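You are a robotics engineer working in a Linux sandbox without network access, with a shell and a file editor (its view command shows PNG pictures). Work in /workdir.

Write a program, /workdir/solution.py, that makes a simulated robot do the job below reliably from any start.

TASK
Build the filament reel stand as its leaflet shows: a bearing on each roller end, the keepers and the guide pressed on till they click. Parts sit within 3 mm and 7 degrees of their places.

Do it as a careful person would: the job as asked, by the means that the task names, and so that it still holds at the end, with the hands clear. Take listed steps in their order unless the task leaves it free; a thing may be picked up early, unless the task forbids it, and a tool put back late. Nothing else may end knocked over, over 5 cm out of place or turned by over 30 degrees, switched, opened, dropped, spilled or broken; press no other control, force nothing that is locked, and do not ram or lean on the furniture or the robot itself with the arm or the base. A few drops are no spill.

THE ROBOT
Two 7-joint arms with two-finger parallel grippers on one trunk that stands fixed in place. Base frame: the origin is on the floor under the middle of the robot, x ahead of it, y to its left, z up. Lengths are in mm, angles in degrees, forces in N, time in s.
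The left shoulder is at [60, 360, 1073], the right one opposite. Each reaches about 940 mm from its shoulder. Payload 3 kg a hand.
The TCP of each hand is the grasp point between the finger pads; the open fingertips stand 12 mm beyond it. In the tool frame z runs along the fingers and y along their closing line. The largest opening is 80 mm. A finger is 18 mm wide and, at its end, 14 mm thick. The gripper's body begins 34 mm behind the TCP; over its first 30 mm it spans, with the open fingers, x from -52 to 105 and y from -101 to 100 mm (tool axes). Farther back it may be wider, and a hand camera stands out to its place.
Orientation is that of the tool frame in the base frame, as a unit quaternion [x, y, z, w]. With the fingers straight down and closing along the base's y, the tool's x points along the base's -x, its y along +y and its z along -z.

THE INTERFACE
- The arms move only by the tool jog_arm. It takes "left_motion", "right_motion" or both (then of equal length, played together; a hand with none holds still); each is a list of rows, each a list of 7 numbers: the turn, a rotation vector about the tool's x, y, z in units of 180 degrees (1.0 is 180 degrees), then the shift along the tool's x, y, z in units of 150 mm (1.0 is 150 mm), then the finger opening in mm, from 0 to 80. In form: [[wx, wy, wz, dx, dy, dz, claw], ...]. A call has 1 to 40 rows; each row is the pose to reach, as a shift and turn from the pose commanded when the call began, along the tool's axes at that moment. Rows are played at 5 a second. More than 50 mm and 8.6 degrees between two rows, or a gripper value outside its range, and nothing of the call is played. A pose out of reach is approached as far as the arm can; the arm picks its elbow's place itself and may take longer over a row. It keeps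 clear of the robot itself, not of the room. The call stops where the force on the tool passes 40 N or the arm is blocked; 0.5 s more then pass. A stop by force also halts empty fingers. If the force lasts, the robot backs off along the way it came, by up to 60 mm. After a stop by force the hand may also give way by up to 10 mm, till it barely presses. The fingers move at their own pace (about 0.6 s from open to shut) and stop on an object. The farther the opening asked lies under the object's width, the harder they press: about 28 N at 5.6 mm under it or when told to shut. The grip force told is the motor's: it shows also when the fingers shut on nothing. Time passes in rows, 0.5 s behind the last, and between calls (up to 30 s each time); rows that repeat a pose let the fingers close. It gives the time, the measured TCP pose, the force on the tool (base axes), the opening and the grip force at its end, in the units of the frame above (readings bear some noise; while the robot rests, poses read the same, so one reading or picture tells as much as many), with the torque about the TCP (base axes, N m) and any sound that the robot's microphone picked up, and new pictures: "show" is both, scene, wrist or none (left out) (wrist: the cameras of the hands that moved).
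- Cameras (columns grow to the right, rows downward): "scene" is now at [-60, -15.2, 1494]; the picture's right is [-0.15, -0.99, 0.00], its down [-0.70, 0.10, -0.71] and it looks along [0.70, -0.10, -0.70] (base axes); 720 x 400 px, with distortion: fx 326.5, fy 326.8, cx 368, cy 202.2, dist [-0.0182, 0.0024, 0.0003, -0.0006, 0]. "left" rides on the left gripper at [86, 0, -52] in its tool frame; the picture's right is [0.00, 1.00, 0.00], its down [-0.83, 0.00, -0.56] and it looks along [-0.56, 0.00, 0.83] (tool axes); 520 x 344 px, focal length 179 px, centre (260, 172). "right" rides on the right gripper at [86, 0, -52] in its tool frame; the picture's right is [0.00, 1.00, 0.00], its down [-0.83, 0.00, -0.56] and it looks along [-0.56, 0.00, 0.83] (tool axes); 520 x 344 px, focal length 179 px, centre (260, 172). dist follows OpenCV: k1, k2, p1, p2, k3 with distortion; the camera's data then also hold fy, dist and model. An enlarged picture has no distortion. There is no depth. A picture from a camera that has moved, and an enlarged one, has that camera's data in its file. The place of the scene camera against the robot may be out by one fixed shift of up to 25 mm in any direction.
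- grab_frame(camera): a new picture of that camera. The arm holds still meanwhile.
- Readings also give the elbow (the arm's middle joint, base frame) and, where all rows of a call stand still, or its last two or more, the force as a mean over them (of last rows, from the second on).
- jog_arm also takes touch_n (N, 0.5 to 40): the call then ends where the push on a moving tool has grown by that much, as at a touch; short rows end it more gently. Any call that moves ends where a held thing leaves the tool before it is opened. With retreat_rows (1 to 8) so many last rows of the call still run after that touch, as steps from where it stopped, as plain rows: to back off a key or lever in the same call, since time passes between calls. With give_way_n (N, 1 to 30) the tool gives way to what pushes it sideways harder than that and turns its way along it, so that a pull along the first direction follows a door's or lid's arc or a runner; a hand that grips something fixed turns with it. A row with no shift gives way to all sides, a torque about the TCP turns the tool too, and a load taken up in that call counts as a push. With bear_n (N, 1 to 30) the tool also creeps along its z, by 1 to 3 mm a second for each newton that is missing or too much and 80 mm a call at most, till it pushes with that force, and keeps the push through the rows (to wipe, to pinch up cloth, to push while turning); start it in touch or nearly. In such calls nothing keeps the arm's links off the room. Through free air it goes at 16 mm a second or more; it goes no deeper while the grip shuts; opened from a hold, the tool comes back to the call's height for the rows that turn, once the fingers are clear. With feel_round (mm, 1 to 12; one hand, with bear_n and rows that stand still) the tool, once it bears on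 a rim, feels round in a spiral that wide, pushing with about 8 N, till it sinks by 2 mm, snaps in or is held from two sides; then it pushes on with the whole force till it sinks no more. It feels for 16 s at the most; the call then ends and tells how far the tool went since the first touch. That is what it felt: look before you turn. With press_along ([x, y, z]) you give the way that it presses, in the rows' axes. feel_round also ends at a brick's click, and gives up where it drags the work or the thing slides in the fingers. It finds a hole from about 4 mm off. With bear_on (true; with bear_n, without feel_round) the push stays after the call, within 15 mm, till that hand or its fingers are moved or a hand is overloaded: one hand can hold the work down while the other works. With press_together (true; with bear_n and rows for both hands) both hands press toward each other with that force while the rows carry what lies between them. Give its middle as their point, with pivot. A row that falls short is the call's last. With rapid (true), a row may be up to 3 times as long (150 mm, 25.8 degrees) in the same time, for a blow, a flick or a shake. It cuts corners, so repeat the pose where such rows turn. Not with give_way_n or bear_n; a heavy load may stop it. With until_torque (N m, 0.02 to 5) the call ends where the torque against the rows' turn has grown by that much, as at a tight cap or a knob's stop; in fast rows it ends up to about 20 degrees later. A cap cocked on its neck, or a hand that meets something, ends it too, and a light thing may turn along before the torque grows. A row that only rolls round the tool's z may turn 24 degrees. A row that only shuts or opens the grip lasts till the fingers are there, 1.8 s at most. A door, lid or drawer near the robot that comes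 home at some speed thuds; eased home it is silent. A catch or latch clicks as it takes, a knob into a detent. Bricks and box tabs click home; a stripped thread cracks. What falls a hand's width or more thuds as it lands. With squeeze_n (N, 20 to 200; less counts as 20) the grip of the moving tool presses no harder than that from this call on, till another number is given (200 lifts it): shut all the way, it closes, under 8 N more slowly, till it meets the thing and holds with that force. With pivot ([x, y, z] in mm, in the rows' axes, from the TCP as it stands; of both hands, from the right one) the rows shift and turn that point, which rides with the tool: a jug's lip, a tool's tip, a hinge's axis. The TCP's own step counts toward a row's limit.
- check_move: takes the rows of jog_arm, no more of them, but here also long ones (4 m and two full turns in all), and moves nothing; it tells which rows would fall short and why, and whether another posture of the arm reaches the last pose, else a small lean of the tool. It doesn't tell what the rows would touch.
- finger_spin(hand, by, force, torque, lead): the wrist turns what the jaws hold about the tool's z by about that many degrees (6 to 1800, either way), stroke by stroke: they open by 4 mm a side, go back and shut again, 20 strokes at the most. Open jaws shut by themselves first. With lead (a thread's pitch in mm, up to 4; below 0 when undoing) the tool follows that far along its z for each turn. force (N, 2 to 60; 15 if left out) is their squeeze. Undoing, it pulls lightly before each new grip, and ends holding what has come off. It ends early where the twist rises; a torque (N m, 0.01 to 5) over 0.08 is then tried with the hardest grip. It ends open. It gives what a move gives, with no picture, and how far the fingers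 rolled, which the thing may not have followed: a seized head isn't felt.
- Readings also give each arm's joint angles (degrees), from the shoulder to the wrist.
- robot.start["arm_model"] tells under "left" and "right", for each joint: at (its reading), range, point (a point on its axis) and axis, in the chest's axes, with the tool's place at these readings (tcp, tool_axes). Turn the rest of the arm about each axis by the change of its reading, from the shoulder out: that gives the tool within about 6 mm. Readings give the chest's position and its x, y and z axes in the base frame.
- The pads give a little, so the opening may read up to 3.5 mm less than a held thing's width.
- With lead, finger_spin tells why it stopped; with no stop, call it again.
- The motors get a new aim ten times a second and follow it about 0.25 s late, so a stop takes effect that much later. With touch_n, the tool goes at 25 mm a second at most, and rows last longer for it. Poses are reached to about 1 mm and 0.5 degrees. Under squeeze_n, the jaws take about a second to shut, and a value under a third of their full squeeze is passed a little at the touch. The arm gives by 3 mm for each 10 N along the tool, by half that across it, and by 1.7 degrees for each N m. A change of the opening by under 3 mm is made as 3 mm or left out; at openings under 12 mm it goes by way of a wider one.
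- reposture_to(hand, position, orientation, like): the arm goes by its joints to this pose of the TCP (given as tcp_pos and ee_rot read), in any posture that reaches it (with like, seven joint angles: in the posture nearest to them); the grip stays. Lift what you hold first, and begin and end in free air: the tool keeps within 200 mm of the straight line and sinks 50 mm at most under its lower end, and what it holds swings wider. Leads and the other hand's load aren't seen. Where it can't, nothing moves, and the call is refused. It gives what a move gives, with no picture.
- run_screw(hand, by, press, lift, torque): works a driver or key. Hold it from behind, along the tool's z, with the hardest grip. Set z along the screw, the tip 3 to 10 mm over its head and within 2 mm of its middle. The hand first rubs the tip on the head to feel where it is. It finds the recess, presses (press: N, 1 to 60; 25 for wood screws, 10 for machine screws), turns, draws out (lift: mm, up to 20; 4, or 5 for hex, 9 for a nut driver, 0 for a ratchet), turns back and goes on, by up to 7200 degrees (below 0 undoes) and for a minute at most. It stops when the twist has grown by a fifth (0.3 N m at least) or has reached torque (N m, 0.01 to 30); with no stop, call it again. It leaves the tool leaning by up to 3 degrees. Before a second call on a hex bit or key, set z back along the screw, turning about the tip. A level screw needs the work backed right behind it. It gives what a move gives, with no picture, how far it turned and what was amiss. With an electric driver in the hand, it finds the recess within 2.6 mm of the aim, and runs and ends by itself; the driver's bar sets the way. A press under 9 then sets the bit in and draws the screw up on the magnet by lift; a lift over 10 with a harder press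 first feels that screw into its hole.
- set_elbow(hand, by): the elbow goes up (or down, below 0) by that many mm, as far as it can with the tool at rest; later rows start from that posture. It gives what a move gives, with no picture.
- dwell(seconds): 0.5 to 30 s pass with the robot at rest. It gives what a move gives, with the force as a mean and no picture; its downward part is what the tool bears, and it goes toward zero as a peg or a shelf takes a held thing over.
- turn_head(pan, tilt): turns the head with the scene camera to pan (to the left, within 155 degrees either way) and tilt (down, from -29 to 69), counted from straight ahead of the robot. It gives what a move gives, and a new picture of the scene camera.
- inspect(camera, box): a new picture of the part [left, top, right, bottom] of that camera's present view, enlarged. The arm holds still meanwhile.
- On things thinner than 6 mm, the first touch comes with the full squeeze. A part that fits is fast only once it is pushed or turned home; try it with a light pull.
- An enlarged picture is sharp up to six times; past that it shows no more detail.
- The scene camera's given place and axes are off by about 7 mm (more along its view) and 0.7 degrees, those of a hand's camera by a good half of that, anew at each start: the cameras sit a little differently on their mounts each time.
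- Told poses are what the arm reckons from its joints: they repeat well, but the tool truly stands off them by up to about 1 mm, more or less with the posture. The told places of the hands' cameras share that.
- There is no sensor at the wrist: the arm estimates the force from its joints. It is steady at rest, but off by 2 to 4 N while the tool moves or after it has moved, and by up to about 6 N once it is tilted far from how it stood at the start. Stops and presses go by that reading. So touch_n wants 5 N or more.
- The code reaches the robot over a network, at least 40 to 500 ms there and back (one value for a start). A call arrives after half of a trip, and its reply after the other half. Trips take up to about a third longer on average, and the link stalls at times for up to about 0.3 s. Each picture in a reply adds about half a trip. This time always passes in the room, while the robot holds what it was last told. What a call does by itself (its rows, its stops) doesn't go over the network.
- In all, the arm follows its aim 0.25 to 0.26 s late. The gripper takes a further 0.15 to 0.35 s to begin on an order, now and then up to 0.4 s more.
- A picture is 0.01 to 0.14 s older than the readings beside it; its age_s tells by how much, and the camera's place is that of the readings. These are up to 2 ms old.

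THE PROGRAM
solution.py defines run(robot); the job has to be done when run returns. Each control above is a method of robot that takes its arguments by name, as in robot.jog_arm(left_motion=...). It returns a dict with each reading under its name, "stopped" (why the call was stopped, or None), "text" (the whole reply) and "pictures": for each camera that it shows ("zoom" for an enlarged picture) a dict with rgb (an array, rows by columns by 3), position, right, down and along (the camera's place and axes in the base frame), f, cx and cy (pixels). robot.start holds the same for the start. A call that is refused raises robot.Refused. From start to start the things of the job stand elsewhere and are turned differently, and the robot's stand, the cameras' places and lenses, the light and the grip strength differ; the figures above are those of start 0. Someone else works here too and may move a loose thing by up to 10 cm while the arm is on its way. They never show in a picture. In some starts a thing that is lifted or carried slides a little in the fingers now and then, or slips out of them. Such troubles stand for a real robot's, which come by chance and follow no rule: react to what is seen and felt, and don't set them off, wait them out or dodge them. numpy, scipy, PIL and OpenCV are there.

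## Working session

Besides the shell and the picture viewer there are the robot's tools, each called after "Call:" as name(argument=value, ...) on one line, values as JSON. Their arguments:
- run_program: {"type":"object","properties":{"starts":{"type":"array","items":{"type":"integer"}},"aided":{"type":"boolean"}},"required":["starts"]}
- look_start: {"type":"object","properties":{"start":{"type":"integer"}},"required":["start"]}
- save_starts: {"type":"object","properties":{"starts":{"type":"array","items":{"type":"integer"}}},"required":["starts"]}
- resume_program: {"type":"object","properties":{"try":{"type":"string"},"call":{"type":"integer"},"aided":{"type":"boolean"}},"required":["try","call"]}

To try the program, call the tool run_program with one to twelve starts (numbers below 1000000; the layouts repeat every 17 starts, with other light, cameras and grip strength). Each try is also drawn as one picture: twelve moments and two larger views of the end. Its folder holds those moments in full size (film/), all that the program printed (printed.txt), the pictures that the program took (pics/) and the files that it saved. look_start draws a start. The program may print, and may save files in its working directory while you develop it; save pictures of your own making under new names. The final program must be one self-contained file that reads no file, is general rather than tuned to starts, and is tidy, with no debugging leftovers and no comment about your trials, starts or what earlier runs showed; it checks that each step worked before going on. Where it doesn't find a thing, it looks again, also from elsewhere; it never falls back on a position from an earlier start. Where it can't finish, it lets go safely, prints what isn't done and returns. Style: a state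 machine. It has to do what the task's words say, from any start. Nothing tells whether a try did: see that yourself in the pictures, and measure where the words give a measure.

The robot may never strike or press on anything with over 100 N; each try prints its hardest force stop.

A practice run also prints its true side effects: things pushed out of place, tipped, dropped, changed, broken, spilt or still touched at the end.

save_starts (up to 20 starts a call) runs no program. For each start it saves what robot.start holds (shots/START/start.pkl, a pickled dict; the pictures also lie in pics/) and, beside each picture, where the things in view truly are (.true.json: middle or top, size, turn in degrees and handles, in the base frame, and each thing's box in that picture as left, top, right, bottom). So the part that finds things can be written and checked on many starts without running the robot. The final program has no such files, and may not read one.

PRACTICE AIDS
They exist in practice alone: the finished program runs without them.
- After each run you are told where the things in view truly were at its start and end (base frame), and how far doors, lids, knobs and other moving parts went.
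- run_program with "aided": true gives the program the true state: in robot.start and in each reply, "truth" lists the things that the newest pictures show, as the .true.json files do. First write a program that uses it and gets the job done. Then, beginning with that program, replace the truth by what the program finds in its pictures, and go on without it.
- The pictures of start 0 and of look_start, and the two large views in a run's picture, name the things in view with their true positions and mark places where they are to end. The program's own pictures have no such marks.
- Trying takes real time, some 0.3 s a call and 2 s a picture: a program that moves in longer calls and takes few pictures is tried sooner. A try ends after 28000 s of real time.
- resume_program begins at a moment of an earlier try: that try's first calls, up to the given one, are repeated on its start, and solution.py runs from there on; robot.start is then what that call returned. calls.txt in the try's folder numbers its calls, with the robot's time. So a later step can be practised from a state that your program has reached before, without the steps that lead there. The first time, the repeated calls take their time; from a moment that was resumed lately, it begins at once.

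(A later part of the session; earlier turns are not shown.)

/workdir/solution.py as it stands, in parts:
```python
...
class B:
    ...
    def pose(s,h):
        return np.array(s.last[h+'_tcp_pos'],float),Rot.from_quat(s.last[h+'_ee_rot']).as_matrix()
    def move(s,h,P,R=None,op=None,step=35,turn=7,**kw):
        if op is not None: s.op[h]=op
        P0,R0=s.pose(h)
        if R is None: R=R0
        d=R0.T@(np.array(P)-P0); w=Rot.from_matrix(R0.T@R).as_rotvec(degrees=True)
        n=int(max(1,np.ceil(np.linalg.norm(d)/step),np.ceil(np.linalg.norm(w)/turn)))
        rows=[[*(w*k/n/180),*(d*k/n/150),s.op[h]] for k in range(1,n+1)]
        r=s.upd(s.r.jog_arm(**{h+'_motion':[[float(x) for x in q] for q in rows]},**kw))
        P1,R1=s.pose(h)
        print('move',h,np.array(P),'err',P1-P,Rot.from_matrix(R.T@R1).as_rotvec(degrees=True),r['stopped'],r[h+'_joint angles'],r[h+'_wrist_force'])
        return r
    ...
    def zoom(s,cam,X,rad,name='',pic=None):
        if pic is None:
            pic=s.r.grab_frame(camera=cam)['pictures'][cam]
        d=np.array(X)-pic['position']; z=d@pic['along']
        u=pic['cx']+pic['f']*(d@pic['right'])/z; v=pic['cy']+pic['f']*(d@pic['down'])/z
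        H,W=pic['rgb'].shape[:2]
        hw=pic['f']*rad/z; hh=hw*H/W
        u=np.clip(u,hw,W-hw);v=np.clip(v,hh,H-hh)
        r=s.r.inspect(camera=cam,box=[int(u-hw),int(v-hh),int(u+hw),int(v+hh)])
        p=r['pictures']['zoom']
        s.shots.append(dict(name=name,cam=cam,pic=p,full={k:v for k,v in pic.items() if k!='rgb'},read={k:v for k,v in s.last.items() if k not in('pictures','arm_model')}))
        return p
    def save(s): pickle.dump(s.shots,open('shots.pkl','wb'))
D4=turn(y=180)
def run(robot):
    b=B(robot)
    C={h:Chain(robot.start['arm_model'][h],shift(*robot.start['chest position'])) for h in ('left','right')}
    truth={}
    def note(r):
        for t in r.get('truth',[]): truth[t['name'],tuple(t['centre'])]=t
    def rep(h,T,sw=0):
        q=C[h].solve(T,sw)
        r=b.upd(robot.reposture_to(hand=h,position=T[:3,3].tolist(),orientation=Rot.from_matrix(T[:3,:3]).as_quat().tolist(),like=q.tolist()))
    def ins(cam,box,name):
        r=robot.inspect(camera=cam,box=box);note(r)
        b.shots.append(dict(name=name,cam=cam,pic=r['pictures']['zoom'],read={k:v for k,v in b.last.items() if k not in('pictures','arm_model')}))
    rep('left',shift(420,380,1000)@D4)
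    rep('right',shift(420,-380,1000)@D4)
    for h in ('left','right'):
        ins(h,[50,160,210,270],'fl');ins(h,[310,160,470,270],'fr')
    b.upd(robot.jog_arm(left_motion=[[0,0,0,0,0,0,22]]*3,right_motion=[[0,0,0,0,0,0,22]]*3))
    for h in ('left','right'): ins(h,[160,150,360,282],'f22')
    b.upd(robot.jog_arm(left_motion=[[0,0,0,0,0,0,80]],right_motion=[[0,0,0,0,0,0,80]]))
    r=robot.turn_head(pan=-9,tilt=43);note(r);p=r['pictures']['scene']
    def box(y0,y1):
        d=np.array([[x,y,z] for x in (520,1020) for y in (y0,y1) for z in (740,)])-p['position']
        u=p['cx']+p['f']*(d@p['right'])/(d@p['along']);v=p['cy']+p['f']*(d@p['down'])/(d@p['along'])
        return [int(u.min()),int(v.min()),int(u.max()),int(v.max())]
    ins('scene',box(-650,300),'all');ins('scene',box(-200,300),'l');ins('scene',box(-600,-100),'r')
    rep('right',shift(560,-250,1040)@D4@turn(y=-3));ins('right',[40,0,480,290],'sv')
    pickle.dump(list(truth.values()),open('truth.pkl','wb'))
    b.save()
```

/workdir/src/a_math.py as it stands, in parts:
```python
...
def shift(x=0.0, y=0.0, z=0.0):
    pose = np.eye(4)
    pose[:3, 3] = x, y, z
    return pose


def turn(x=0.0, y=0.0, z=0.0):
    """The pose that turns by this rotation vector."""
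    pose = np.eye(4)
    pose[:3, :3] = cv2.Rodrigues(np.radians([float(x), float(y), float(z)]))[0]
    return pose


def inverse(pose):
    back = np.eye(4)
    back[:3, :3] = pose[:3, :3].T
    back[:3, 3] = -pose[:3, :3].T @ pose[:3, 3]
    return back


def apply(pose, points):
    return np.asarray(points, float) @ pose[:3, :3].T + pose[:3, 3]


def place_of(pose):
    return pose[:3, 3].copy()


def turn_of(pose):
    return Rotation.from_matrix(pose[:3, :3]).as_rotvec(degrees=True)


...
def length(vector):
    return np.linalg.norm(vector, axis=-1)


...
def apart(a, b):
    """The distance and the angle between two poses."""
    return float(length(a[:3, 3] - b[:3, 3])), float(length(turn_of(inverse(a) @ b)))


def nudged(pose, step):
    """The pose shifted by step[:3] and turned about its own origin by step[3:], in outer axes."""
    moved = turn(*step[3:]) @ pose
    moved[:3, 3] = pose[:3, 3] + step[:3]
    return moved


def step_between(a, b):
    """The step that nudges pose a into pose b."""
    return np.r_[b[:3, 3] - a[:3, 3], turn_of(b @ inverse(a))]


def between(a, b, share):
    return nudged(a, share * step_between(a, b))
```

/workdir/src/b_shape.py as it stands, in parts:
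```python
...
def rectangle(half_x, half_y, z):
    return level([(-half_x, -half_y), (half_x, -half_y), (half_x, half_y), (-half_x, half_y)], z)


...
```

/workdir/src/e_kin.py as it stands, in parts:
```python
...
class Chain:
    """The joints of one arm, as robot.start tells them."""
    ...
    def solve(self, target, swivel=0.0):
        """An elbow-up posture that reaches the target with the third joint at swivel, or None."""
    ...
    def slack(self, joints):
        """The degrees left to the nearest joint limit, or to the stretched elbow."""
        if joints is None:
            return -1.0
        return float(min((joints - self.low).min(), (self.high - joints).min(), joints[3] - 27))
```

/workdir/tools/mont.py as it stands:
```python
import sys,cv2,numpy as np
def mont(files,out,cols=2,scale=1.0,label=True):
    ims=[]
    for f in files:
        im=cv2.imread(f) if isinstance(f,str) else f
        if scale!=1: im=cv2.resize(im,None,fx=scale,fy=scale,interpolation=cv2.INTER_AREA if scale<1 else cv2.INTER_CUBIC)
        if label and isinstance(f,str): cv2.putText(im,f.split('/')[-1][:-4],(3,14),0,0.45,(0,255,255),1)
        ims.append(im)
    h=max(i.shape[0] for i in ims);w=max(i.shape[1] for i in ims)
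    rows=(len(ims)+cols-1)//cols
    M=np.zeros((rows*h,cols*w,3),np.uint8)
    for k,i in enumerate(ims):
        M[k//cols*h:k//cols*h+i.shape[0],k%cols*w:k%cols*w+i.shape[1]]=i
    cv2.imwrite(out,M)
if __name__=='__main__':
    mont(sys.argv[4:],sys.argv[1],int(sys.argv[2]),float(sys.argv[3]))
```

```bash
cd /workdir; cat > tools/layouts.py <<'E'
import json,glob,numpy as np,cv2
ims=[]
for s in range(17):
    f=glob.glob(f'/workdir/shots/{s}/pics/*scene*.true.json')[0]
    T=json.load(open(f))
    if isinstance(T,dict): T=T.get('things',T)
    print(s,type(T),len(T))
    break
print(json.dumps(T)[:3000])
E
python tools/layouts.py
```

```text
0 <class 'list'> 16
[{"name": "reel stand base", "centre": [635.0, -92.0, 751.0], "size": [210.0, 123.0, 22.0], "yaw": 112.0, "tilt": 0, "foot_top_z": [740.0, 762.0], "box": [327, 189, 398, 237]}, {"name": "side cheek", "centre": [799.0, -99.0, 764.0], "size": [160.0, 12.0, 47.0], "yaw": -104.0, "tilt": 0, "foot_top_z": [740.0, 787.0], "box": [331, 168, 379, 182]}, {"name": "side cheek", "centre": [652.0, -251.0, 764.0], "size": [160.0, 12.0, 47.0], "yaw": -7.0, "tilt": 0, "foot_top_z": [740.0, 787.0], "box": [404, 179, 415, 224]}, {"name": "reel roller", "centre": [790.0, 222.0, 770.0], "size": [34.0, 34.0, 108.0], "yaw": -63.0, "tilt": 90, "foot_top_z": [750.0, 790.0], "box": [247, 174, 267, 196]}, {"name": "black-sealed bearing", "centre": [642.0, 144.0, 761.0], "size": [22.0, 22.0, 7.0], "yaw": -63.0, "tilt": 0, "foot_top_z": [758.0, 765.0], "box": [276, 214, 283, 221]}, {"name": "black-sealed bearing", "centre": [671.0, 87.0, 761.0], "size": [22.0, 22.0, 7.0], "yaw": -63.0, "tilt": 0, "foot_top_z": [758.0, 765.0], "box": [295, 205, 303, 212]}, {"name": "reel roller", "centre": [822.0, 159.0, 770.0], "size": [34.0, 34.0, 108.0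], "yaw": -63.0, "tilt": 90, "foot_top_z": [750.0, 790.0], "box": [267, 166, 287, 188]}, {"name": "black-sealed bearing", "centre": [692.0, 169.0, 761.0], "size": [22.0, 22.0, 7.0], "yaw": -63.0, "tilt": 0, "foot_top_z": [758.0, 765.0], "box": [268, 203, 276, 210]}, {"name": "black-sealed bearing", "centre": [720.0, 112.0, 761.0], "size": [22.0, 22.0, 7.0], "yaw": -63.0, "tilt": 0, "foot_top_z": [758.0, 765.0], "box": [288, 195, 295, 201]}, {"name": "guide post", "centre": [851.0, -266.0, 767.0], "size": [14.0, 14.0, 54.0], "yaw": -145.0, "tilt": 0, "foot_top_z": [740.0, 794.0], "box": [397, 152, 403, 168]}, {"name": "bearing keeper", "centre": [651.0, -324.0, 761.0], "size": [160.0, 15.0, 16.0], "yaw": -10.0, "tilt": 0, "foot_top_z": [753.0, 769.0], "box": [427, 179, 438, 217]}, {"name": "bearing keeper", "centre": [643.0, -371.0, 761.0], "size": [160.0, 15.0, 16.0], "yaw": -10.0, "tilt": 0, "foot_top_z": [753.0, 769.0], "box": [441, 179, 455, 217]}, {"name": "filament guide", "centre": [771.0, -399.0, 754.0], "size": [18.0, 18.0, 28.0], "yaw": 51.0, "tilt": 0, "foot_top_z": [740.0, 768.0], "box": [439, 168, 447, 178]}, {"name": "roller parts board", "centre": [751.0, 163.0, 752.0], "size": [136.0, 260.0, 24.0], "yaw": -63.0, "tilt": 0, "foot_top_z": [740.0, 764.0], "box": [241, 168, 314, 232]}, {"name": "keeper board", "centre": [647.0, -349.0, 750.0], "size": [84.0, 176.0, 20.0], "yaw": -100.0, "tilt": 0, "foot_top_z": [740.0, 760.0], "box": [424, 182, 458, 223]}, {"name": "sun gear", "centre": [827.0, 408.0, 780.0], "size": [34.0, 34.0, 54.0], "yaw": -90.0, "tilt": 0, "foot_top_z": [753.0, 807.0], "box": [194, 174, 206, 190]}]
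```

```bash
cd /workdir; cat > tools/layouts.py <<'E'
import json,glob,numpy as np,cv2,sys
sys.path.insert(0,'/workdir/tools')
from mont import mont
def things(s):
    out={}
    for f in glob.glob(f'/workdir/shots/{s}/pics/*.true.json'):
        for t in json.load(open(f))['things']: out[t['name'],tuple(t['centre'])]=t
    return list(out.values())
if __name__=='__main__':
  ims=[]
  for s in range(17):
    im=np.full((250,480,3),255,np.uint8);sc=0.5
    px=lambda p:(int((330-p[1])*sc),int((1000-p[0])*sc))
    T=things(s)
    for t in sorted(T,key=lambda t:'board' not in t['name']):
        c=np.array(t['centre'][:2]);a=np.radians(t['yaw']);u=np.array([np.cos(a),np.sin(a)]);v=np.array([-u[1],u[0]])
        sx,sy=t['size'][:2]
        if t['name']=='reel roller': sy=108
        col={'reel stand base':(90,90,90),'side cheek':(200,80,0),'guide post':(200,80,0),'bearing keeper':(0,120,255),'filament guide':(0,120,255),'reel roller':(0,160,0)}.get(t['name'],(0,0,0) if 'bearing' in t['name'] else (170,200,220))
        P=np.array([px(c+i*sx/2*u+j*sy/2*v) for i,j in((1,1),(1,-1),(-1,-1),(-1,1))])
        cv2.fillPoly(im,[P],col)
        if t['name']=='reel stand base': cv2.circle(im,px(c+90*u),5,(0,0,255),-1)
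        if t['name'] in('side cheek','bearing keeper'): cv2.line(im,px(c),px(c+v*22),col,2)
    for y in (360,-360):
        for r in (800,): cv2.circle(im,px((60,y)),int(r*sc),(200,200,200),1)
    cv2.putText(im,f'{s} n={len(T)}',(3,14),0,0.5,(0,0,0),1);cv2.rectangle(im,(0,0),(479,249),(0,0,0),1)
    ims.append(im)
  mont(ims,'/workdir/view/layouts.png',4)
E
python tools/layouts.py; ls runs/003_start1/pics runs/002_start1/pics pics | head -40
```

```text
pics:

runs/002_start1/pics:
000_left.json
000_left.png
000_right.json
000_right.png
000_scene.json
000_scene.png

runs/003_start1/pics:
000_left.json
000_left.png
000_right.json
000_right.png
000_scene.json
000_scene.png
001_zoom.json
001_zoom.png
002_zoom.json
002_zoom.png
003_zoom.json
003_zoom.png
004_zoom.json
004_zoom.png
005_zoom.json
005_zoom.png
006_zoom.json
006_zoom.png
007_zoom.json
007_zoom.png
008_zoom.json
008_zoom.png
009_zoom.json
009_zoom.png
010_zoom.json
010_zoom.png
011_zoom.json
011_zoom.png
012_zoom.json
```

View /workdir/view/layouts.png

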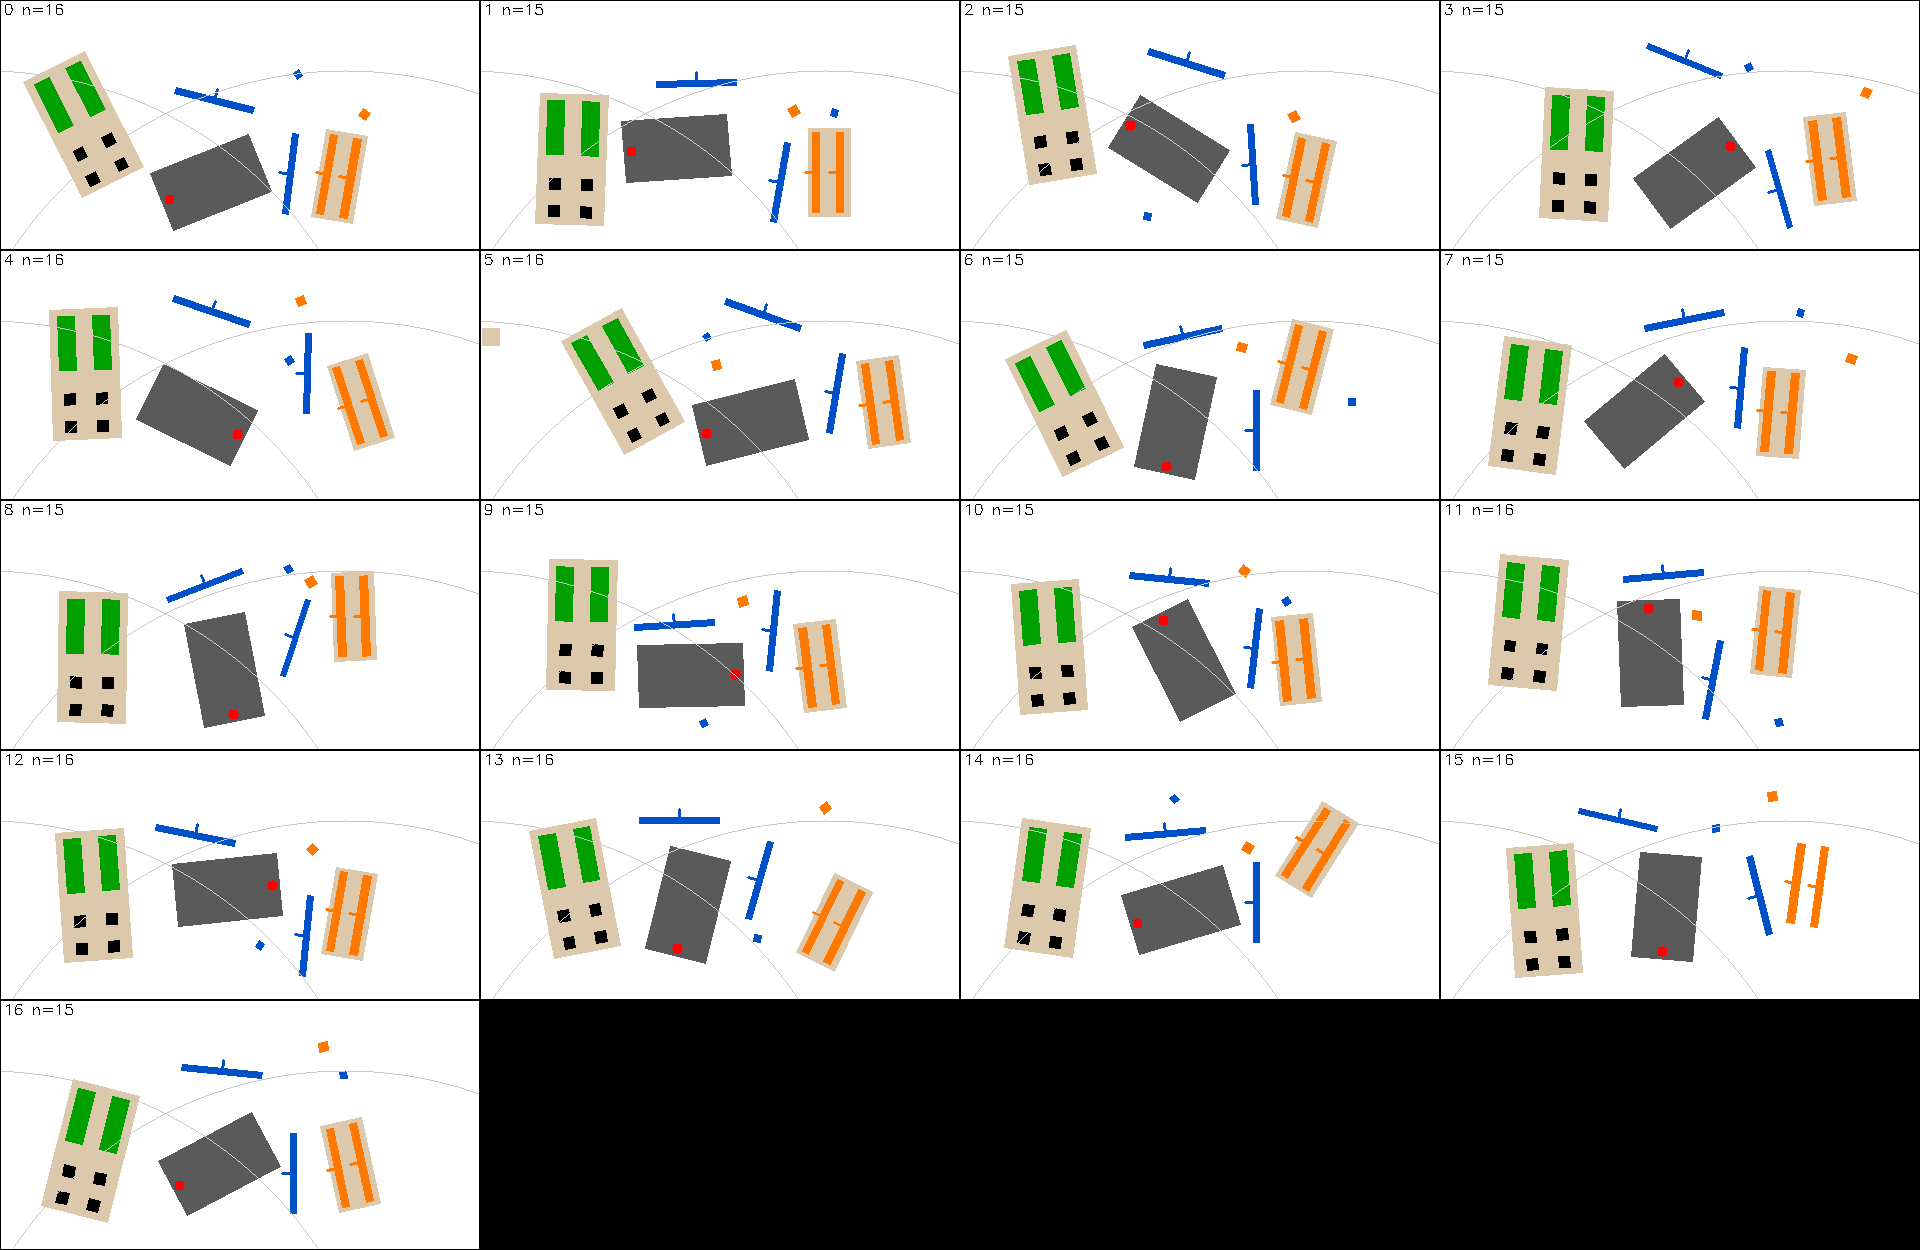

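```bash
cd /workdir; cat runs/003_start1/calls.txt | head -30; python tools/mont.py view/a.png 3 0.6 runs/003_start1/pics/00[1-9]_zoom.png
```

```text
1 0.2 s inspect
2 0.6 s inspect
3 1.1 s inspect
4 1.6 s inspect
5 2.0 s inspect
6 2.5 s inspect
7 2.9 s inspect
8 3.4 s inspect
9 3.9 s inspect
10 4.3 s inspect
11 4.8 s inspect
12 5.2 s inspect
13 5.7 s inspect
14 6.1 s inspect
```

View /workdir/view/a.png

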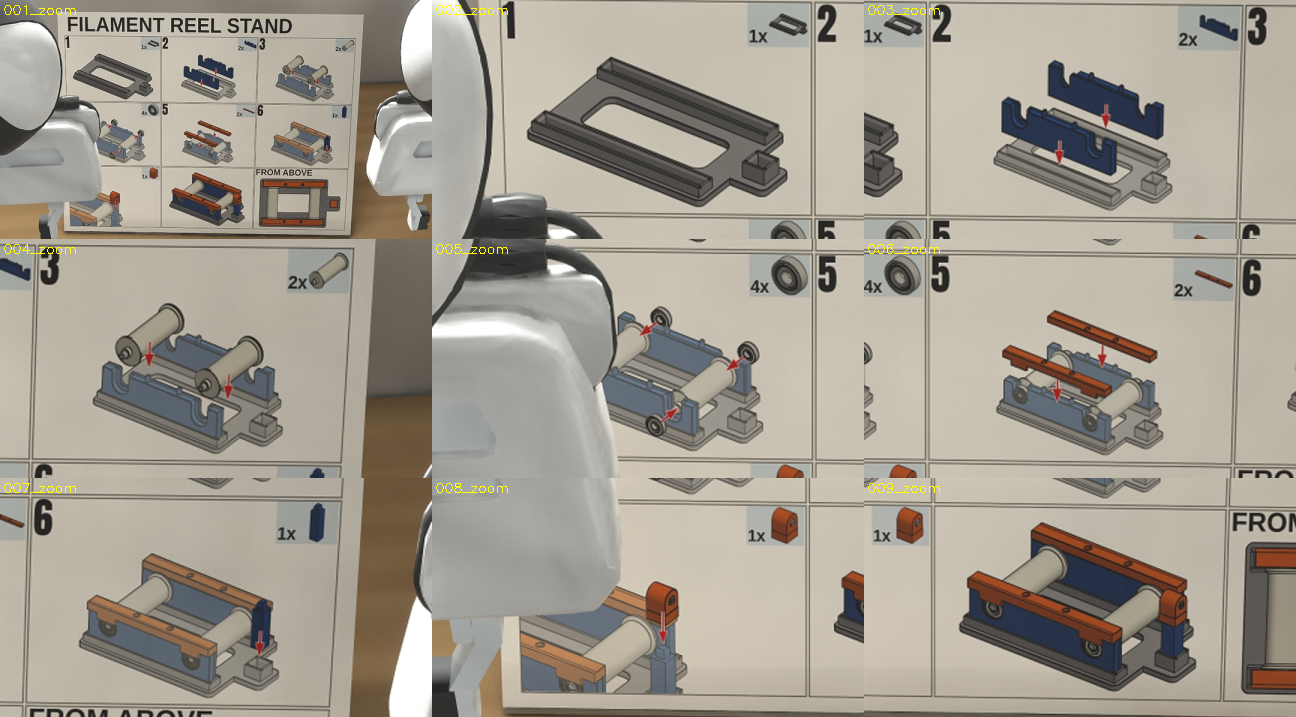

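```bash
cd /workdir; cat > exp/hand0.py <<'E'

import pickle
np.set_printoptions(precision=2,suppress=True,linewidth=200)
DOWN=turn(y=180)
class H0:
    def __init__(s,robot,side,world):
        s.robot,s.side,s.world=robot,side,world
        if 'arm_model' in robot.start: m=robot.start['arm_model'][side];c=robot.start['chest position']
        else:
            st=pickle.load(open('/workdir/shots/9/start.pkl','rb'));m=st['arm_model'][side];c=st['chest position']
        s.chain=Chain(m,shift(*c))
        s.note(robot.start);s.aim=s.pose;s.opening=min(80,s.width) if robot.start[side+'_finger_force']<5 else 0
    def note(s,r):
        k=s.side
        s.pose=shift(*r[k+'_tcp_pos']);s.pose[:3,:3]=Rotation.from_quat(r[k+'_ee_rot']).as_matrix()
        s.force=np.array(r[k+'_wrist_force']);s.width=r[k+'_opening'];s.joints=np.array(r[k+'_joint angles']);s.r=r
        s.world.note(r);return r
    def say(s,tag,T=None):
        t=s.r['text'];extra=[l for l in t.split('\n') if not l.startswith(('left_','right_','t:','chest','head'))]
        print(tag,s.side,'t',s.r['t'],'at',place_of(s.pose),'err',step_between(T,s.pose) if T is not None else '','F',s.force,'w',s.width,s.r[s.side+'_finger_force'],'|',s.r['stopped'],'|',' '.join(extra)[:400])
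    def play(s,poses,tag='',**kw):
        rows=[]
        for p in poses:
            d=inverse(s.aim)@p;rows.append([*(turn_of(d)/180),*(d[:3,3]/150),s.opening])
        r=s.note(s.robot.jog_arm(**{s.side+'_motion':np.array(rows).tolist()},**kw))
        s.aim=s.pose if r['stopped'] or 'bear_n' in kw or 'give_way_n' in kw else poses[-1]
        s.say(tag,poses[-1]);return r
    def go(s,T,pace=35,spin=7,tag='go',hold=0,**kw):
        d,a=apart(s.aim,T);n=int(max(1,np.ceil(d/pace),np.ceil(a/spin)))
        return s.play([between(s.aim,T,k/n) for k in range(1,n+1)]+[T]*hold,tag,**kw)
    def settle(s,T,back=(0,0,2.5)):
        return s.play([nudged(T,np.r_[back,T[:3,2]*1.2]),T],'settle')
    def grip(s,o,**kw):
        s.opening=o;return s.play([s.aim],'grip',**kw)
    def rep(s,T,sw=None):
        qs=[s.chain.solve(T,w) for w in ((0,-20,20,-40,40) if sw is None else (sw,))]
        q=max(qs,key=lambda q:min(20,s.chain.slack(q)))
        s.note(s.robot.reposture_to(hand=s.side,position=T[:3,3].tolist(),orientation=Rotation.from_matrix(T[:3,:3]).as_quat().tolist(),**({} if q is None else dict(like=q.tolist()))))
        s.aim=s.pose;s.say('rep',T);print('   ',s.joints)
    def zoom(s,X,rad,name=''): return s.world.zoom(s.side,X,rad,name,s)
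class W0:
    def __init__(s,robot): s.robot=robot;s.truth=[];s.shots=[];s.fresh=[]
    def note(s,r):
        if r.get('truth'):
            s.fresh=r['truth']
            for t in r['truth']:
                s.truth=[u for u in s.truth if u['name']!=t['name'] or length(np.subtract(u['centre'],t['centre']))>12]+[t]
    def all(s,name): return [t for t in s.fresh if name in t['name']]
    def show(s,*names):
        for t in s.fresh:
            if any(n in t['name'] for n in names): print('    T',t['name'],t['centre'],t['yaw'],t['tilt'],t['foot_top_z'],{k:v for k,v in t.items() if k not in('name','centre','yaw','tilt','foot_top_z','size','box')})
    def scene(s):
        r=s.robot.grab_frame(camera='scene');s.note(r);return r['pictures']['scene']
    def zoom(s,cam,X,rad,name='',hand=None):
        pic=s.robot.grab_frame(camera=cam)['pictures'][cam]
        d=np.array(X)-pic['position']; z=d@pic['along']
        u=pic['cx']+pic['f']*(d@pic['right'])/z; v=pic['cy']+pic['f']*(d@pic['down'])/z
        H,W=pic['rgb'].shape[:2]
        hw=min(pic['f']*rad/z,W/2); hh=hw*H/W
        u=np.clip(u,hw,W-hw);v=np.clip(v,hh,H-hh)
        r=s.robot.inspect(camera=cam,box=[int(u-hw),int(v-hh),int(u+hw),int(v+hh)]);s.note(r)
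        p=r['pictures']['zoom']
        s.shots.append(dict(name=name,cam=cam,pic=p,truth=r.get('truth'),pose=hand and hand.pose,width=hand and hand.width))
        pickle.dump(s.shots,open('shots.pkl','wb'))
        return p
def tp(t,z=None):
    c=t['centre'];return shift(c[0],c[1],c[2] if z is None else z)@turn(z=t['yaw'])
E
cat > exp/x1.py <<'E'
def run(robot):
    w=W0(robot);L=H0(robot,'left',w);R=H0(robot,'right',w)
    L.rep(shift(420,380,1000)@DOWN);R.rep(shift(380,-380,1050)@DOWN)
    w.note(robot.turn_head(pan=-9,tilt=43));w.show('')
    B=tp(w.all('base')[0],740)@shift(-17.5)
    far,near=sorted(w.all('cheek'),key=lambda t:-t['centre'][1])
    for c,slot in ((far,B@shift(0,48,5.5)),(near,B@turn(z=180)@shift(0,48,5.5))):
        C=tp(c,740)
        G=shift(0,0,38)@DOWN
        if c is near: G=shift(0,0,38)@turn(z=180)@DOWN
        R.grip(40)
        R.rep(shift(z=60)@C@G);R.settle(shift(z=60)@C@G);R.zoom(apply(C,(0,0,30)),130,'pre')
        R.go(C@G,20,touch_n=10);R.grip(0);R.go(shift(z=70)@C@G,20);R.zoom(place_of(R.pose),200,'held');w.show('cheek')
        R.rep(shift(z=70)@slot@G);R.go(shift(z=16)@slot@G,20);R.settle(shift(z=14)@slot@G);R.zoom(place_of(R.pose),200,'above');w.show('cheek','base')
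        R.go(shift(z=-3)@slot@G,2,touch_n=8);w.zoom('scene',place_of(B),140,'in');w.show('cheek','base')
        R.play([R.aim]*6,'bear',bear_n=12,give_way_n=3);R.zoom(place_of(R.pose),200,'borne');w.show('cheek','base')
        R.grip(30);R.go(shift(z=70)@R.aim,20);w.zoom('scene',place_of(B),140,'done');w.show('cheek','base')
E
cat > tools/bx.sh <<'E'
#!/bin/sh
cd /workdir; cat src/a_math.py src/b_shape.py src/e_kin.py exp/hand0.py "$@" > solution.py
E
chmod +x tools/bx.sh; tools/bx.sh exp/x1.py
```

```text
(no output)
```

Call:
run_program(starts=[9], aided=true)

```text
start 9: the program ran to its end; ended at 87 s after 53 calls; force stops 0; side effects: none; picture: runs/009_start9/film.png
truly, at the start (base frame, mm): reel stand base middle [649.0, -92.0, 751.0], turned -89.0 degrees; side cheek middle [750.0, -59.0, 764.0], turned -87.0 degrees; side cheek middle [738.0, -257.0, 764.0], turned -6.0 degrees; reel roller middle [812.0, 161.0, 770.0], turned -91.0 degrees; black-sealed bearing middle [645.0, 160.0, 761.0], turned -91.0 degrees; black-sealed bearing middle [644.0, 96.0, 761.0], turned -91.0 degrees; reel roller middle [811.0, 91.0, 770.0], turned -91.0 degrees; black-sealed bearing middle [700.0, 159.0, 761.0], turned -91.0 degrees; black-sealed bearing middle [699.0, 95.0, 761.0], turned -91.0 degrees; guide post middle [554.0, -118.0, 767.0], turned -154.0 degrees; bearing keeper middle [665.0, -325.0, 761.0], turned 7.0 degrees; bearing keeper middle [671.0, -372.0, 761.0], turned 7.0 degrees; filament guide middle [797.0, -196.0, 754.0], turned -74.0 degrees; keeper board middle [668.0, -350.0, 750.0], turned -83.0 degrees; roller parts board middle [750.0, 126.0, 752.0], turned -91.0 degrees
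truly, at the end (base frame, mm): reel stand base middle [649.0, -91.0, 751.0], turned -89.0 degrees; side cheek middle [697.0, -73.0, 772.0], turned -89.0 degrees; side cheek middle [601.0, -75.0, 772.0], turned 91.0 degrees; reel roller middle [812.0, 161.0, 770.0], turned -91.0 degrees; black-sealed bearing middle [645.0, 160.0, 761.0], turned -91.0 degrees; black-sealed bearing middle [644.0, 96.0, 761.0], turned -91.0 degrees; reel roller middle [811.0, 91.0, 770.0], turned -91.0 degrees; black-sealed bearing middle [700.0, 159.0, 761.0], turned -91.0 degrees; black-sealed bearing middle [699.0, 95.0, 761.0], turned -91.0 degrees; guide post middle [554.0, -118.0, 767.0], turned -154.0 degrees; bearing keeper middle [665.0, -325.0, 761.0], turned 7.0 degrees; bearing keeper middle [671.0, -372.0, 761.0], turned 7.0 degrees; filament guide middle [797.0, -196.0, 754.0], turned -74.0 degrees; roller parts board middle [750.0, 126.0, 752.0], turned -91.0 degrees; keeper board middle [668.0, -350.0, 750.0], turned -83.0 degrees
right joints allow a turn about the tool's z of: [40.0, -360.0] hardest press of base, trunk or arm so far: 64 N stops so far: 1
settle right t 72.8 at [600.3 -75.3 797.5] err [-0.4   0.04  0.    0.08  0.41 -0.19] F [ 1.3 -0.4  0.1] w 11.4 36.9 | None | right joints allow a turn about the tool's z of: [40.0, -360.0] hardest press of base, trunk or arm so far: 64 N stops so far: 1
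    T reel stand base [650.0, -91.0, 751.0] -89.0 0 [740.0, 762.0] {}
    T side cheek [697.0, -73.0, 772.0] -89.0 0 [748.0, 795.0] {}
    T side cheek [600.0, -75.0, 783.0] 91.0 0 [759.0, 806.0] {}
go right t 77.0 at [600.8 -75.1 786.3] err [ 0.1   0.24  5.8   0.08  0.41 -0.19] F [ 3.  -1.1  2.2] w 11.4 38.3 | stopped in row 9 (right hand): the force on the tool changed by as much as was asked; the commanded pose now lies on the row's line, as far along as the tool got | right joints allow a turn about the tool's z of: [40.0, -360.0] hardest press of base, trunk or arm so far: 64 N stops so far: 1 stopped in row 9 (right hand): the force on the tool changed by as much as was asked; the commanded pose now lies on the row's line, as far along as the tool got
    T reel stand base [649.0, -91.0, 751.0] -89.0 0 [740.0, 762.0] {}
    T side cheek [697.0, -73.0, 772.0] -89.0 0 [748.0, 795.0] {}
    T side cheek [601.0, -75.0, 772.0] 91.0 0 [748.0, 795.0] {}
bear right t 80.5 at [600.9 -75.1 786.3] err [ 0.1   0.    0.    0.08 -0.24 -0.  ] F [ 2.  -0.2 12.1] w 11.4 38.1 | None | right joints allow a turn about the tool's z of: [40.0, -360.0] hardest press of base, trunk or arm so far: 64 N stops so far: 1
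    T reel stand base [649.0, -91.0, 751.0] -89.0 0 [740.0, 762.0] {}
    T side cheek [697.0, -73.0, 772.0] -89.0 0 [748.0, 795.0] {}
    T side cheek [601.0, -75.0, 771.0] 91.0 0 [748.0, 795.0] {}
grip right t 83.7 at [600.8 -75.2 786.2] err [-0.1  -0.1  -0.1   0.08 -0.08 -0.  ] F [ 3.1 -0.3  1.9] w 30.4 0.0 | None | right joints allow a turn about the tool's z of: [40.0, -360.0] hardest press of base, trunk or arm so far: 64 N stops so far: 1
go right t 85.5 at [600.1 -75.4 850.9] err [-0.8  -0.3  -5.4  -0.41  0.08  0.  ] F [ 1.7 -1.3 -0.3] w 30.4 0.1 | None | right joints allow a turn about the tool's z of: [40.0, -360.0] hardest press of base, trunk or arm so far: 64 N stops so far: 1
    T reel stand base [649.0, -91.0, 751.0] -89.0 0 [740.0, 762.0] {}
    T side cheek [697.0, -73.0, 772.0] -89.0 0 [748.0, 795.0] {}
    T side cheek [601.0, -75.0, 772.0] 91.0 0 [748.0, 795.0] {}
```

```bash
cd /workdir; grep -v '^    T' runs/009_start9/printed.txt | cut -c1-330 | sed 's/joints allow a turn about the tool.s z of//'
```

```text
rep left t 2.4 at [ 419.9  379.8 1000.3] err [-0.1  -0.2   0.3  -0.11  0.11  0.11] F [1.  0.2 1.4] w 80.0 0.0 | None | 
    [-39.7 -34.1  37.5 156.7  25.   54.3 -22.4]
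rep right t 5.8 at [ 438.8 -351.  1065.4] err [58.8  29.   15.4  -4.81 -2.64 -1.72] F [ 2.  -0.9  0.4] w 80.0 0.1 | stopped (right hand): the arm was blocked (forearm on something outside); the commanded pose is now the measured one | the right forearm leant on something, up to 69 N hardest press of base, trunk or arm so far: 64
    [ 22.  -32.4 -17.4 150.1 -16.7  60.1  16.9]
grip right t 9.0 at [ 438.8 -350.8 1065.5] err [ 0.    0.2   0.1  -0.12  0.01  0.11] F [ 2.  -0.7  0.4] w 40.0 0.1 | None | right : [170.0, -260.0] hardest press of base, trunk or arm so far: 64 N stops so far: 1
rep right t 13.0 at [749.8 -58.9 837.7] err [-0.2   0.1  -0.3  -0.    0.16  0.32] F [ 1.8 -1.  -0.1] w 40.0 0.0 | None | hardest press of base, trunk or arm so far: 64 N stops so far: 1
    [ 50.   62.4 -41.7  69.3  41.4  63.1  92.4]
settle right t 14.4 at [750.5 -59.1 838.3] err [ 0.5  -0.1   0.3   0.01 -0.32 -0.25] F [ 3.5 -1.3  0.9] w 40.0 0.1 | None | right : [30.0, -330.0] hardest press of base, trunk or arm so far: 64 N stops so far: 1
go right t 19.1 at [750.1 -59.6 778.3] err [ 0.1  -0.6   0.3  -0.07 -0.25 -0.25] F [1.9 0.6 0.7] w 40.0 0.0 | None | right : [30.0, -330.0] hardest press of base, trunk or arm so far: 64 N stops so far: 1
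grip right t 20.7 at [750.1 -59.4 778.5] err [ 0.1  -0.4   0.5  -0.07 -0.25 -0.25] F [2.1 0.6 0.8] w 11.4 38.2 | None | right : [30.0, -330.0] hardest press of base, trunk or arm so far: 64 N stops so far: 1
go right t 22.4 at [749.8 -59.2 847.6] err [-0.2  -0.2  -0.4  -0.07 -0.25 -0.25] F [ 1.3 -0.2 -0.7] w 11.4 38.5 | None | right : [30.0, -330.0] hardest press of base, trunk or arm so far: 64 N stops so far: 1
rep right t 25.6 at [696.2 -73.6 853.3] err [-0.49  0.06 -0.2  -0.16 -0.   -0.19] F [ 2.3  0.3 -0.2] w 11.4 38.1 | None | hardest press of base, trunk or arm so far: 64 N stops so far: 1
    [ 56.1  49.9 -40.   89.2  36.9  54.8  93.5]
go right t 27.2 at [697.6 -74.  799.8] err [ 0.91 -0.34  0.3   0.32  0.    0.3 ] F [ 2.7  0.2 -1.4] w 11.4 37.9 | None | right : [30.0, -340.0] hardest press of base, trunk or arm so far: 64 N stops so far: 1
settle right t 28.6 at [697.5 -73.6 797.9] err [0.81 0.06 0.4  0.32 0.   0.13] F [ 2.7  1.2 -0.1] w 11.4 38.1 | None | right : [30.0, -340.0] hardest press of base, trunk or arm so far: 64 N stops so far: 1
go right t 32.7 at [697.4 -73.5 786.4] err [0.71 0.16 5.9  0.   0.   0.21] F [1.6 0.2 0.5] w 11.4 38.0 | stopped in row 9 (right hand): the force on the tool changed by as much as was asked; the commanded pose now lies on the row's line, as far along as the tool got | right : [30.0, -340.
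bear right t 36.2 at [697.5 -73.4 786.4] err [ 0.1   0.1   0.    0.   -0.16 -0.  ] F [-0.6 -1.5 11.6] w 11.4 37.8 | None | right : [30.0, -340.0] hardest press of base, trunk or arm so far: 64 N stops so far: 1
grip right t 39.6 at [697.5 -73.5 786.4] err [ 0.   -0.1   0.   -0.    0.16  0.  ] F [1.7 0.  0.3] w 30.4 0.0 | None | right : [30.0, -340.0] hardest press of base, trunk or arm so far: 64 N stops so far: 1
go right t 41.3 at [697.4 -73.7 850.6] err [-0.1  -0.3  -5.8  -0.    0.16  0.  ] F [ 2.9 -0.5  0.9] w 30.4 0.1 | None | right : [30.0, -340.0] hardest press of base, trunk or arm so far: 64 N stops so far: 1
grip right t 44.5 at [697.5 -73.6 850.7] err [ 0.   -0.2  -5.7  -0.    0.16  0.  ] F [ 3.  -0.7  1.3] w 40.4 0.3 | None | right : [30.0, -340.0] hardest press of base, trunk or arm so far: 64 N stops so far: 1
rep right t 51.8 at [ 738.4 -256.9  837.6] err [ 0.4   0.1  -0.4   0.11 -0.12  0.16] F [1.1 0.3 0. ] w 40.4 0.1 | None | hardest press of base, trunk or arm so far: 64 N stops so far: 1
    [   8.8   40.7   -0.2   94.5    0.2   44.7 -165.6]
settle right t 53.2 at [ 737.5 -257.3  838.6] err [-0.5  -0.3   0.6   0.11 -0.12 -0.07] F [ 1.3  0.1 -0.7] w 40.4 0.0 | None | right : [310.0, -70.0] hardest press of base, trunk or arm so far: 64 N stops so far: 1
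go right t 57.9 at [ 737.2 -256.8  778.2] err [-0.8   0.2   0.2   0.11 -0.12 -0.07] F [ 1.4 -0.9  2.4] w 40.4 0.1 | None | right : [310.0, -70.0] hardest press of base, trunk or arm so far: 64 N stops so far: 1
grip right t 59.5 at [ 737.2 -256.8  778.5] err [-0.8   0.2   0.5   0.11 -0.12  0.04] F [ 1.6 -0.8  2.6] w 11.4 38.4 | None | right : [310.0, -70.0] hardest press of base, trunk or arm so far: 64 N stops so far: 1
go right t 61.2 at [ 737.4 -257.   847.8] err [-0.6   0.   -0.2  -0.   -0.   -0.07] F [ 3.9  0.5 -1.8] w 11.4 37.5 | None | right : [310.0, -70.0] hardest press of base, trunk or arm so far: 64 N stops so far: 1
rep right t 69.8 at [600.3 -75.6 853.1] err [-0.4  -0.26 -0.4   0.08 -0.24  0.3 ] F [ 2.   0.3 -2.1] w 11.4 38.3 | None | hardest press of base, trunk or arm so far: 64 N stops so far: 1
    [ 65.4  35.7 -39.3 112.6  32.8  42.9  95.3]
go right t 71.4 at [600.6 -75.2 799.4] err [-0.1   0.14 -0.1   0.08  0.41 -0.03] F [ 0.9 -1.5 -0.5] w 11.4 38.0 | None | right : [40.0, -360.0] hardest press of base, trunk or arm so far: 64 N stops so far: 1
settle right t 72.8 at [600.3 -75.3 797.5] err [-0.4   0.04  0.    0.08  0.41 -0.19] F [ 1.3 -0.4  0.1] w 11.4 36.9 | None | right : [40.0, -360.0] hardest press of base, trunk or arm so far: 64 N stops so far: 1
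go right t 77.0 at [600.8 -75.1 786.3] err [ 0.1   0.24  5.8   0.08  0.41 -0.19] F [ 3.  -1.1  2.2] w 11.4 38.3 | stopped in row 9 (right hand): the force on the tool changed by as much as was asked; the commanded pose now lies on the row's line, as far along as the tool got | right : [40
bear right t 80.5 at [600.9 -75.1 786.3] err [ 0.1   0.    0.    0.08 -0.24 -0.  ] F [ 2.  -0.2 12.1] w 11.4 38.1 | None | right : [40.0, -360.0] hardest press of base, trunk or arm so far: 64 N stops so far: 1
grip right t 83.7 at [600.8 -75.2 786.2] err [-0.1  -0.1  -0.1   0.08 -0.08 -0.  ] F [ 3.1 -0.3  1.9] w 30.4 0.0 | None | right : [40.0, -360.0] hardest press of base, trunk or arm so far: 64 N stops so far: 1
go right t 85.5 at [600.1 -75.4 850.9] err [-0.8  -0.3  -5.4  -0.41  0.08  0.  ] F [ 1.7 -1.3 -0.3] w 30.4 0.1 | None | right : [40.0, -360.0] hardest press of base, trunk or arm so far: 64 N stops so far: 1
```

View /workdir/runs/009_start9/film.png

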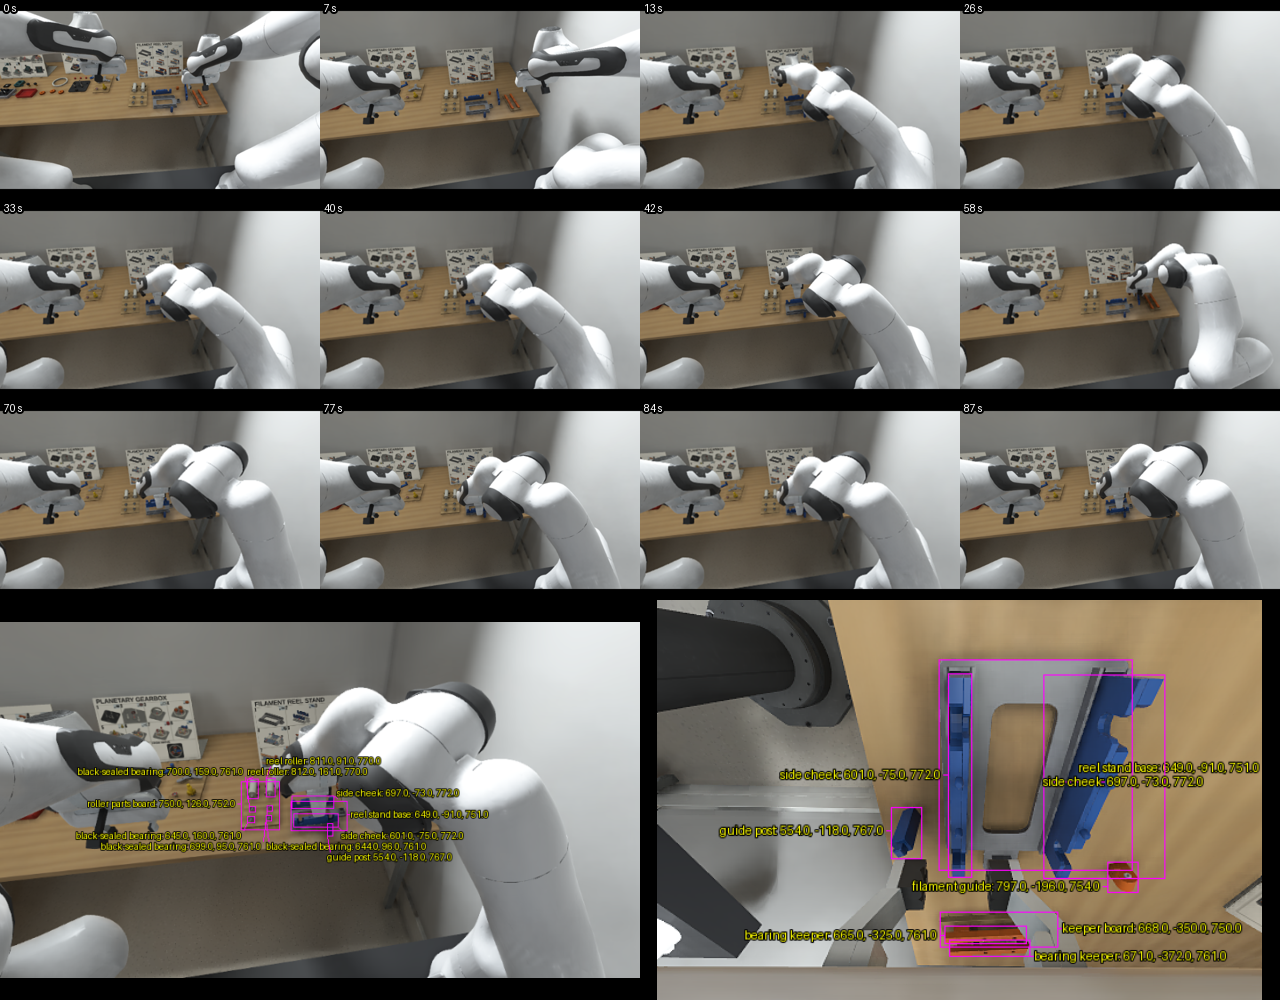

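```bash
cd /workdir; python - <<'E'
s=open('exp/hand0.py').read()
s=s.replace("s.aim=s.pose;s.say('rep',T)","s.aim=s.pose if s.r['stopped'] else T;s.say('rep',T)")
s=s.replace("('left_','right_','t:','chest','head')","('left_','right_','t:','chest','head','left joints','right joints','hardest','stops so','stopped')")
s=s.replace("    def settle(","    def away(s,T,pace=20):\n        s.go(T,pace,tag='away');s.aim=s.pose\n    def settle(")
open('exp/hand0.py','w').write(s)
E
cat > exp/x2.py <<'E'
def run(robot):
    w=W0(robot);L=H0(robot,'left',w);R=H0(robot,'right',w)
    R.zoom(place_of(R.pose),300);w.show('')
    B=tp(w.all('base')[0],740)@shift(-17.5)
    G=shift(0,-48,8+36)@turn(z=180)@DOWN
    R.rep(shift(z=60)@B@G,0);R.go(B@G,20);R.grip(0)
    B1=shift(700,-100,740)@turn(z=-89);B2=shift(700,-100,740)@turn(z=180)
    R.go(B1@G,10);R.go(B2@G,10,5);R.zoom(place_of(R.pose),300,'turned');w.show('base','cheek')
    R.grip(30);R.away(shift(z=100)@R.aim);R.rep(shift(560,-330,1000)@DOWN,0)
    w.zoom('scene',(700,0,740),300,'turned');w.show('base','cheek','reel roller')
    B=tp(w.all('base')[0],740)@shift(-17.5)
    for t,x in zip(w.all('reel roller'),(-55,55)):
        C=tp(t)@turn(z=90)
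        L.grip(50);L.rep(shift(z=60)@C@DOWN,0);L.zoom(place_of(C),100,'roller');L.go(shift(z=3)@C@DOWN,20,touch_n=10);L.grip(0);L.go(shift(z=90)@L.aim,20)
        L.zoom(place_of(L.pose),100,'held');w.show('reel roller')
        S=B@shift(x,0,33.3+3)@turn(z=90)@DOWN
        L.rep(shift(z=70)@S,0);L.go(shift(z=25)@S,20);L.zoom(place_of(L.pose),140,'above');w.show('reel roller','base')
        L.go(shift(z=-4)@S,2,touch_n=7);L.zoom(place_of(L.pose),140,'in');w.show('reel roller','base')
        L.grip(45);L.away(shift(z=70)@L.aim);L.zoom(place_of(S),140,'done');w.show('reel roller','base','cheek')
E
tools/bx.sh exp/x2.py
```

```text
(no output)
```

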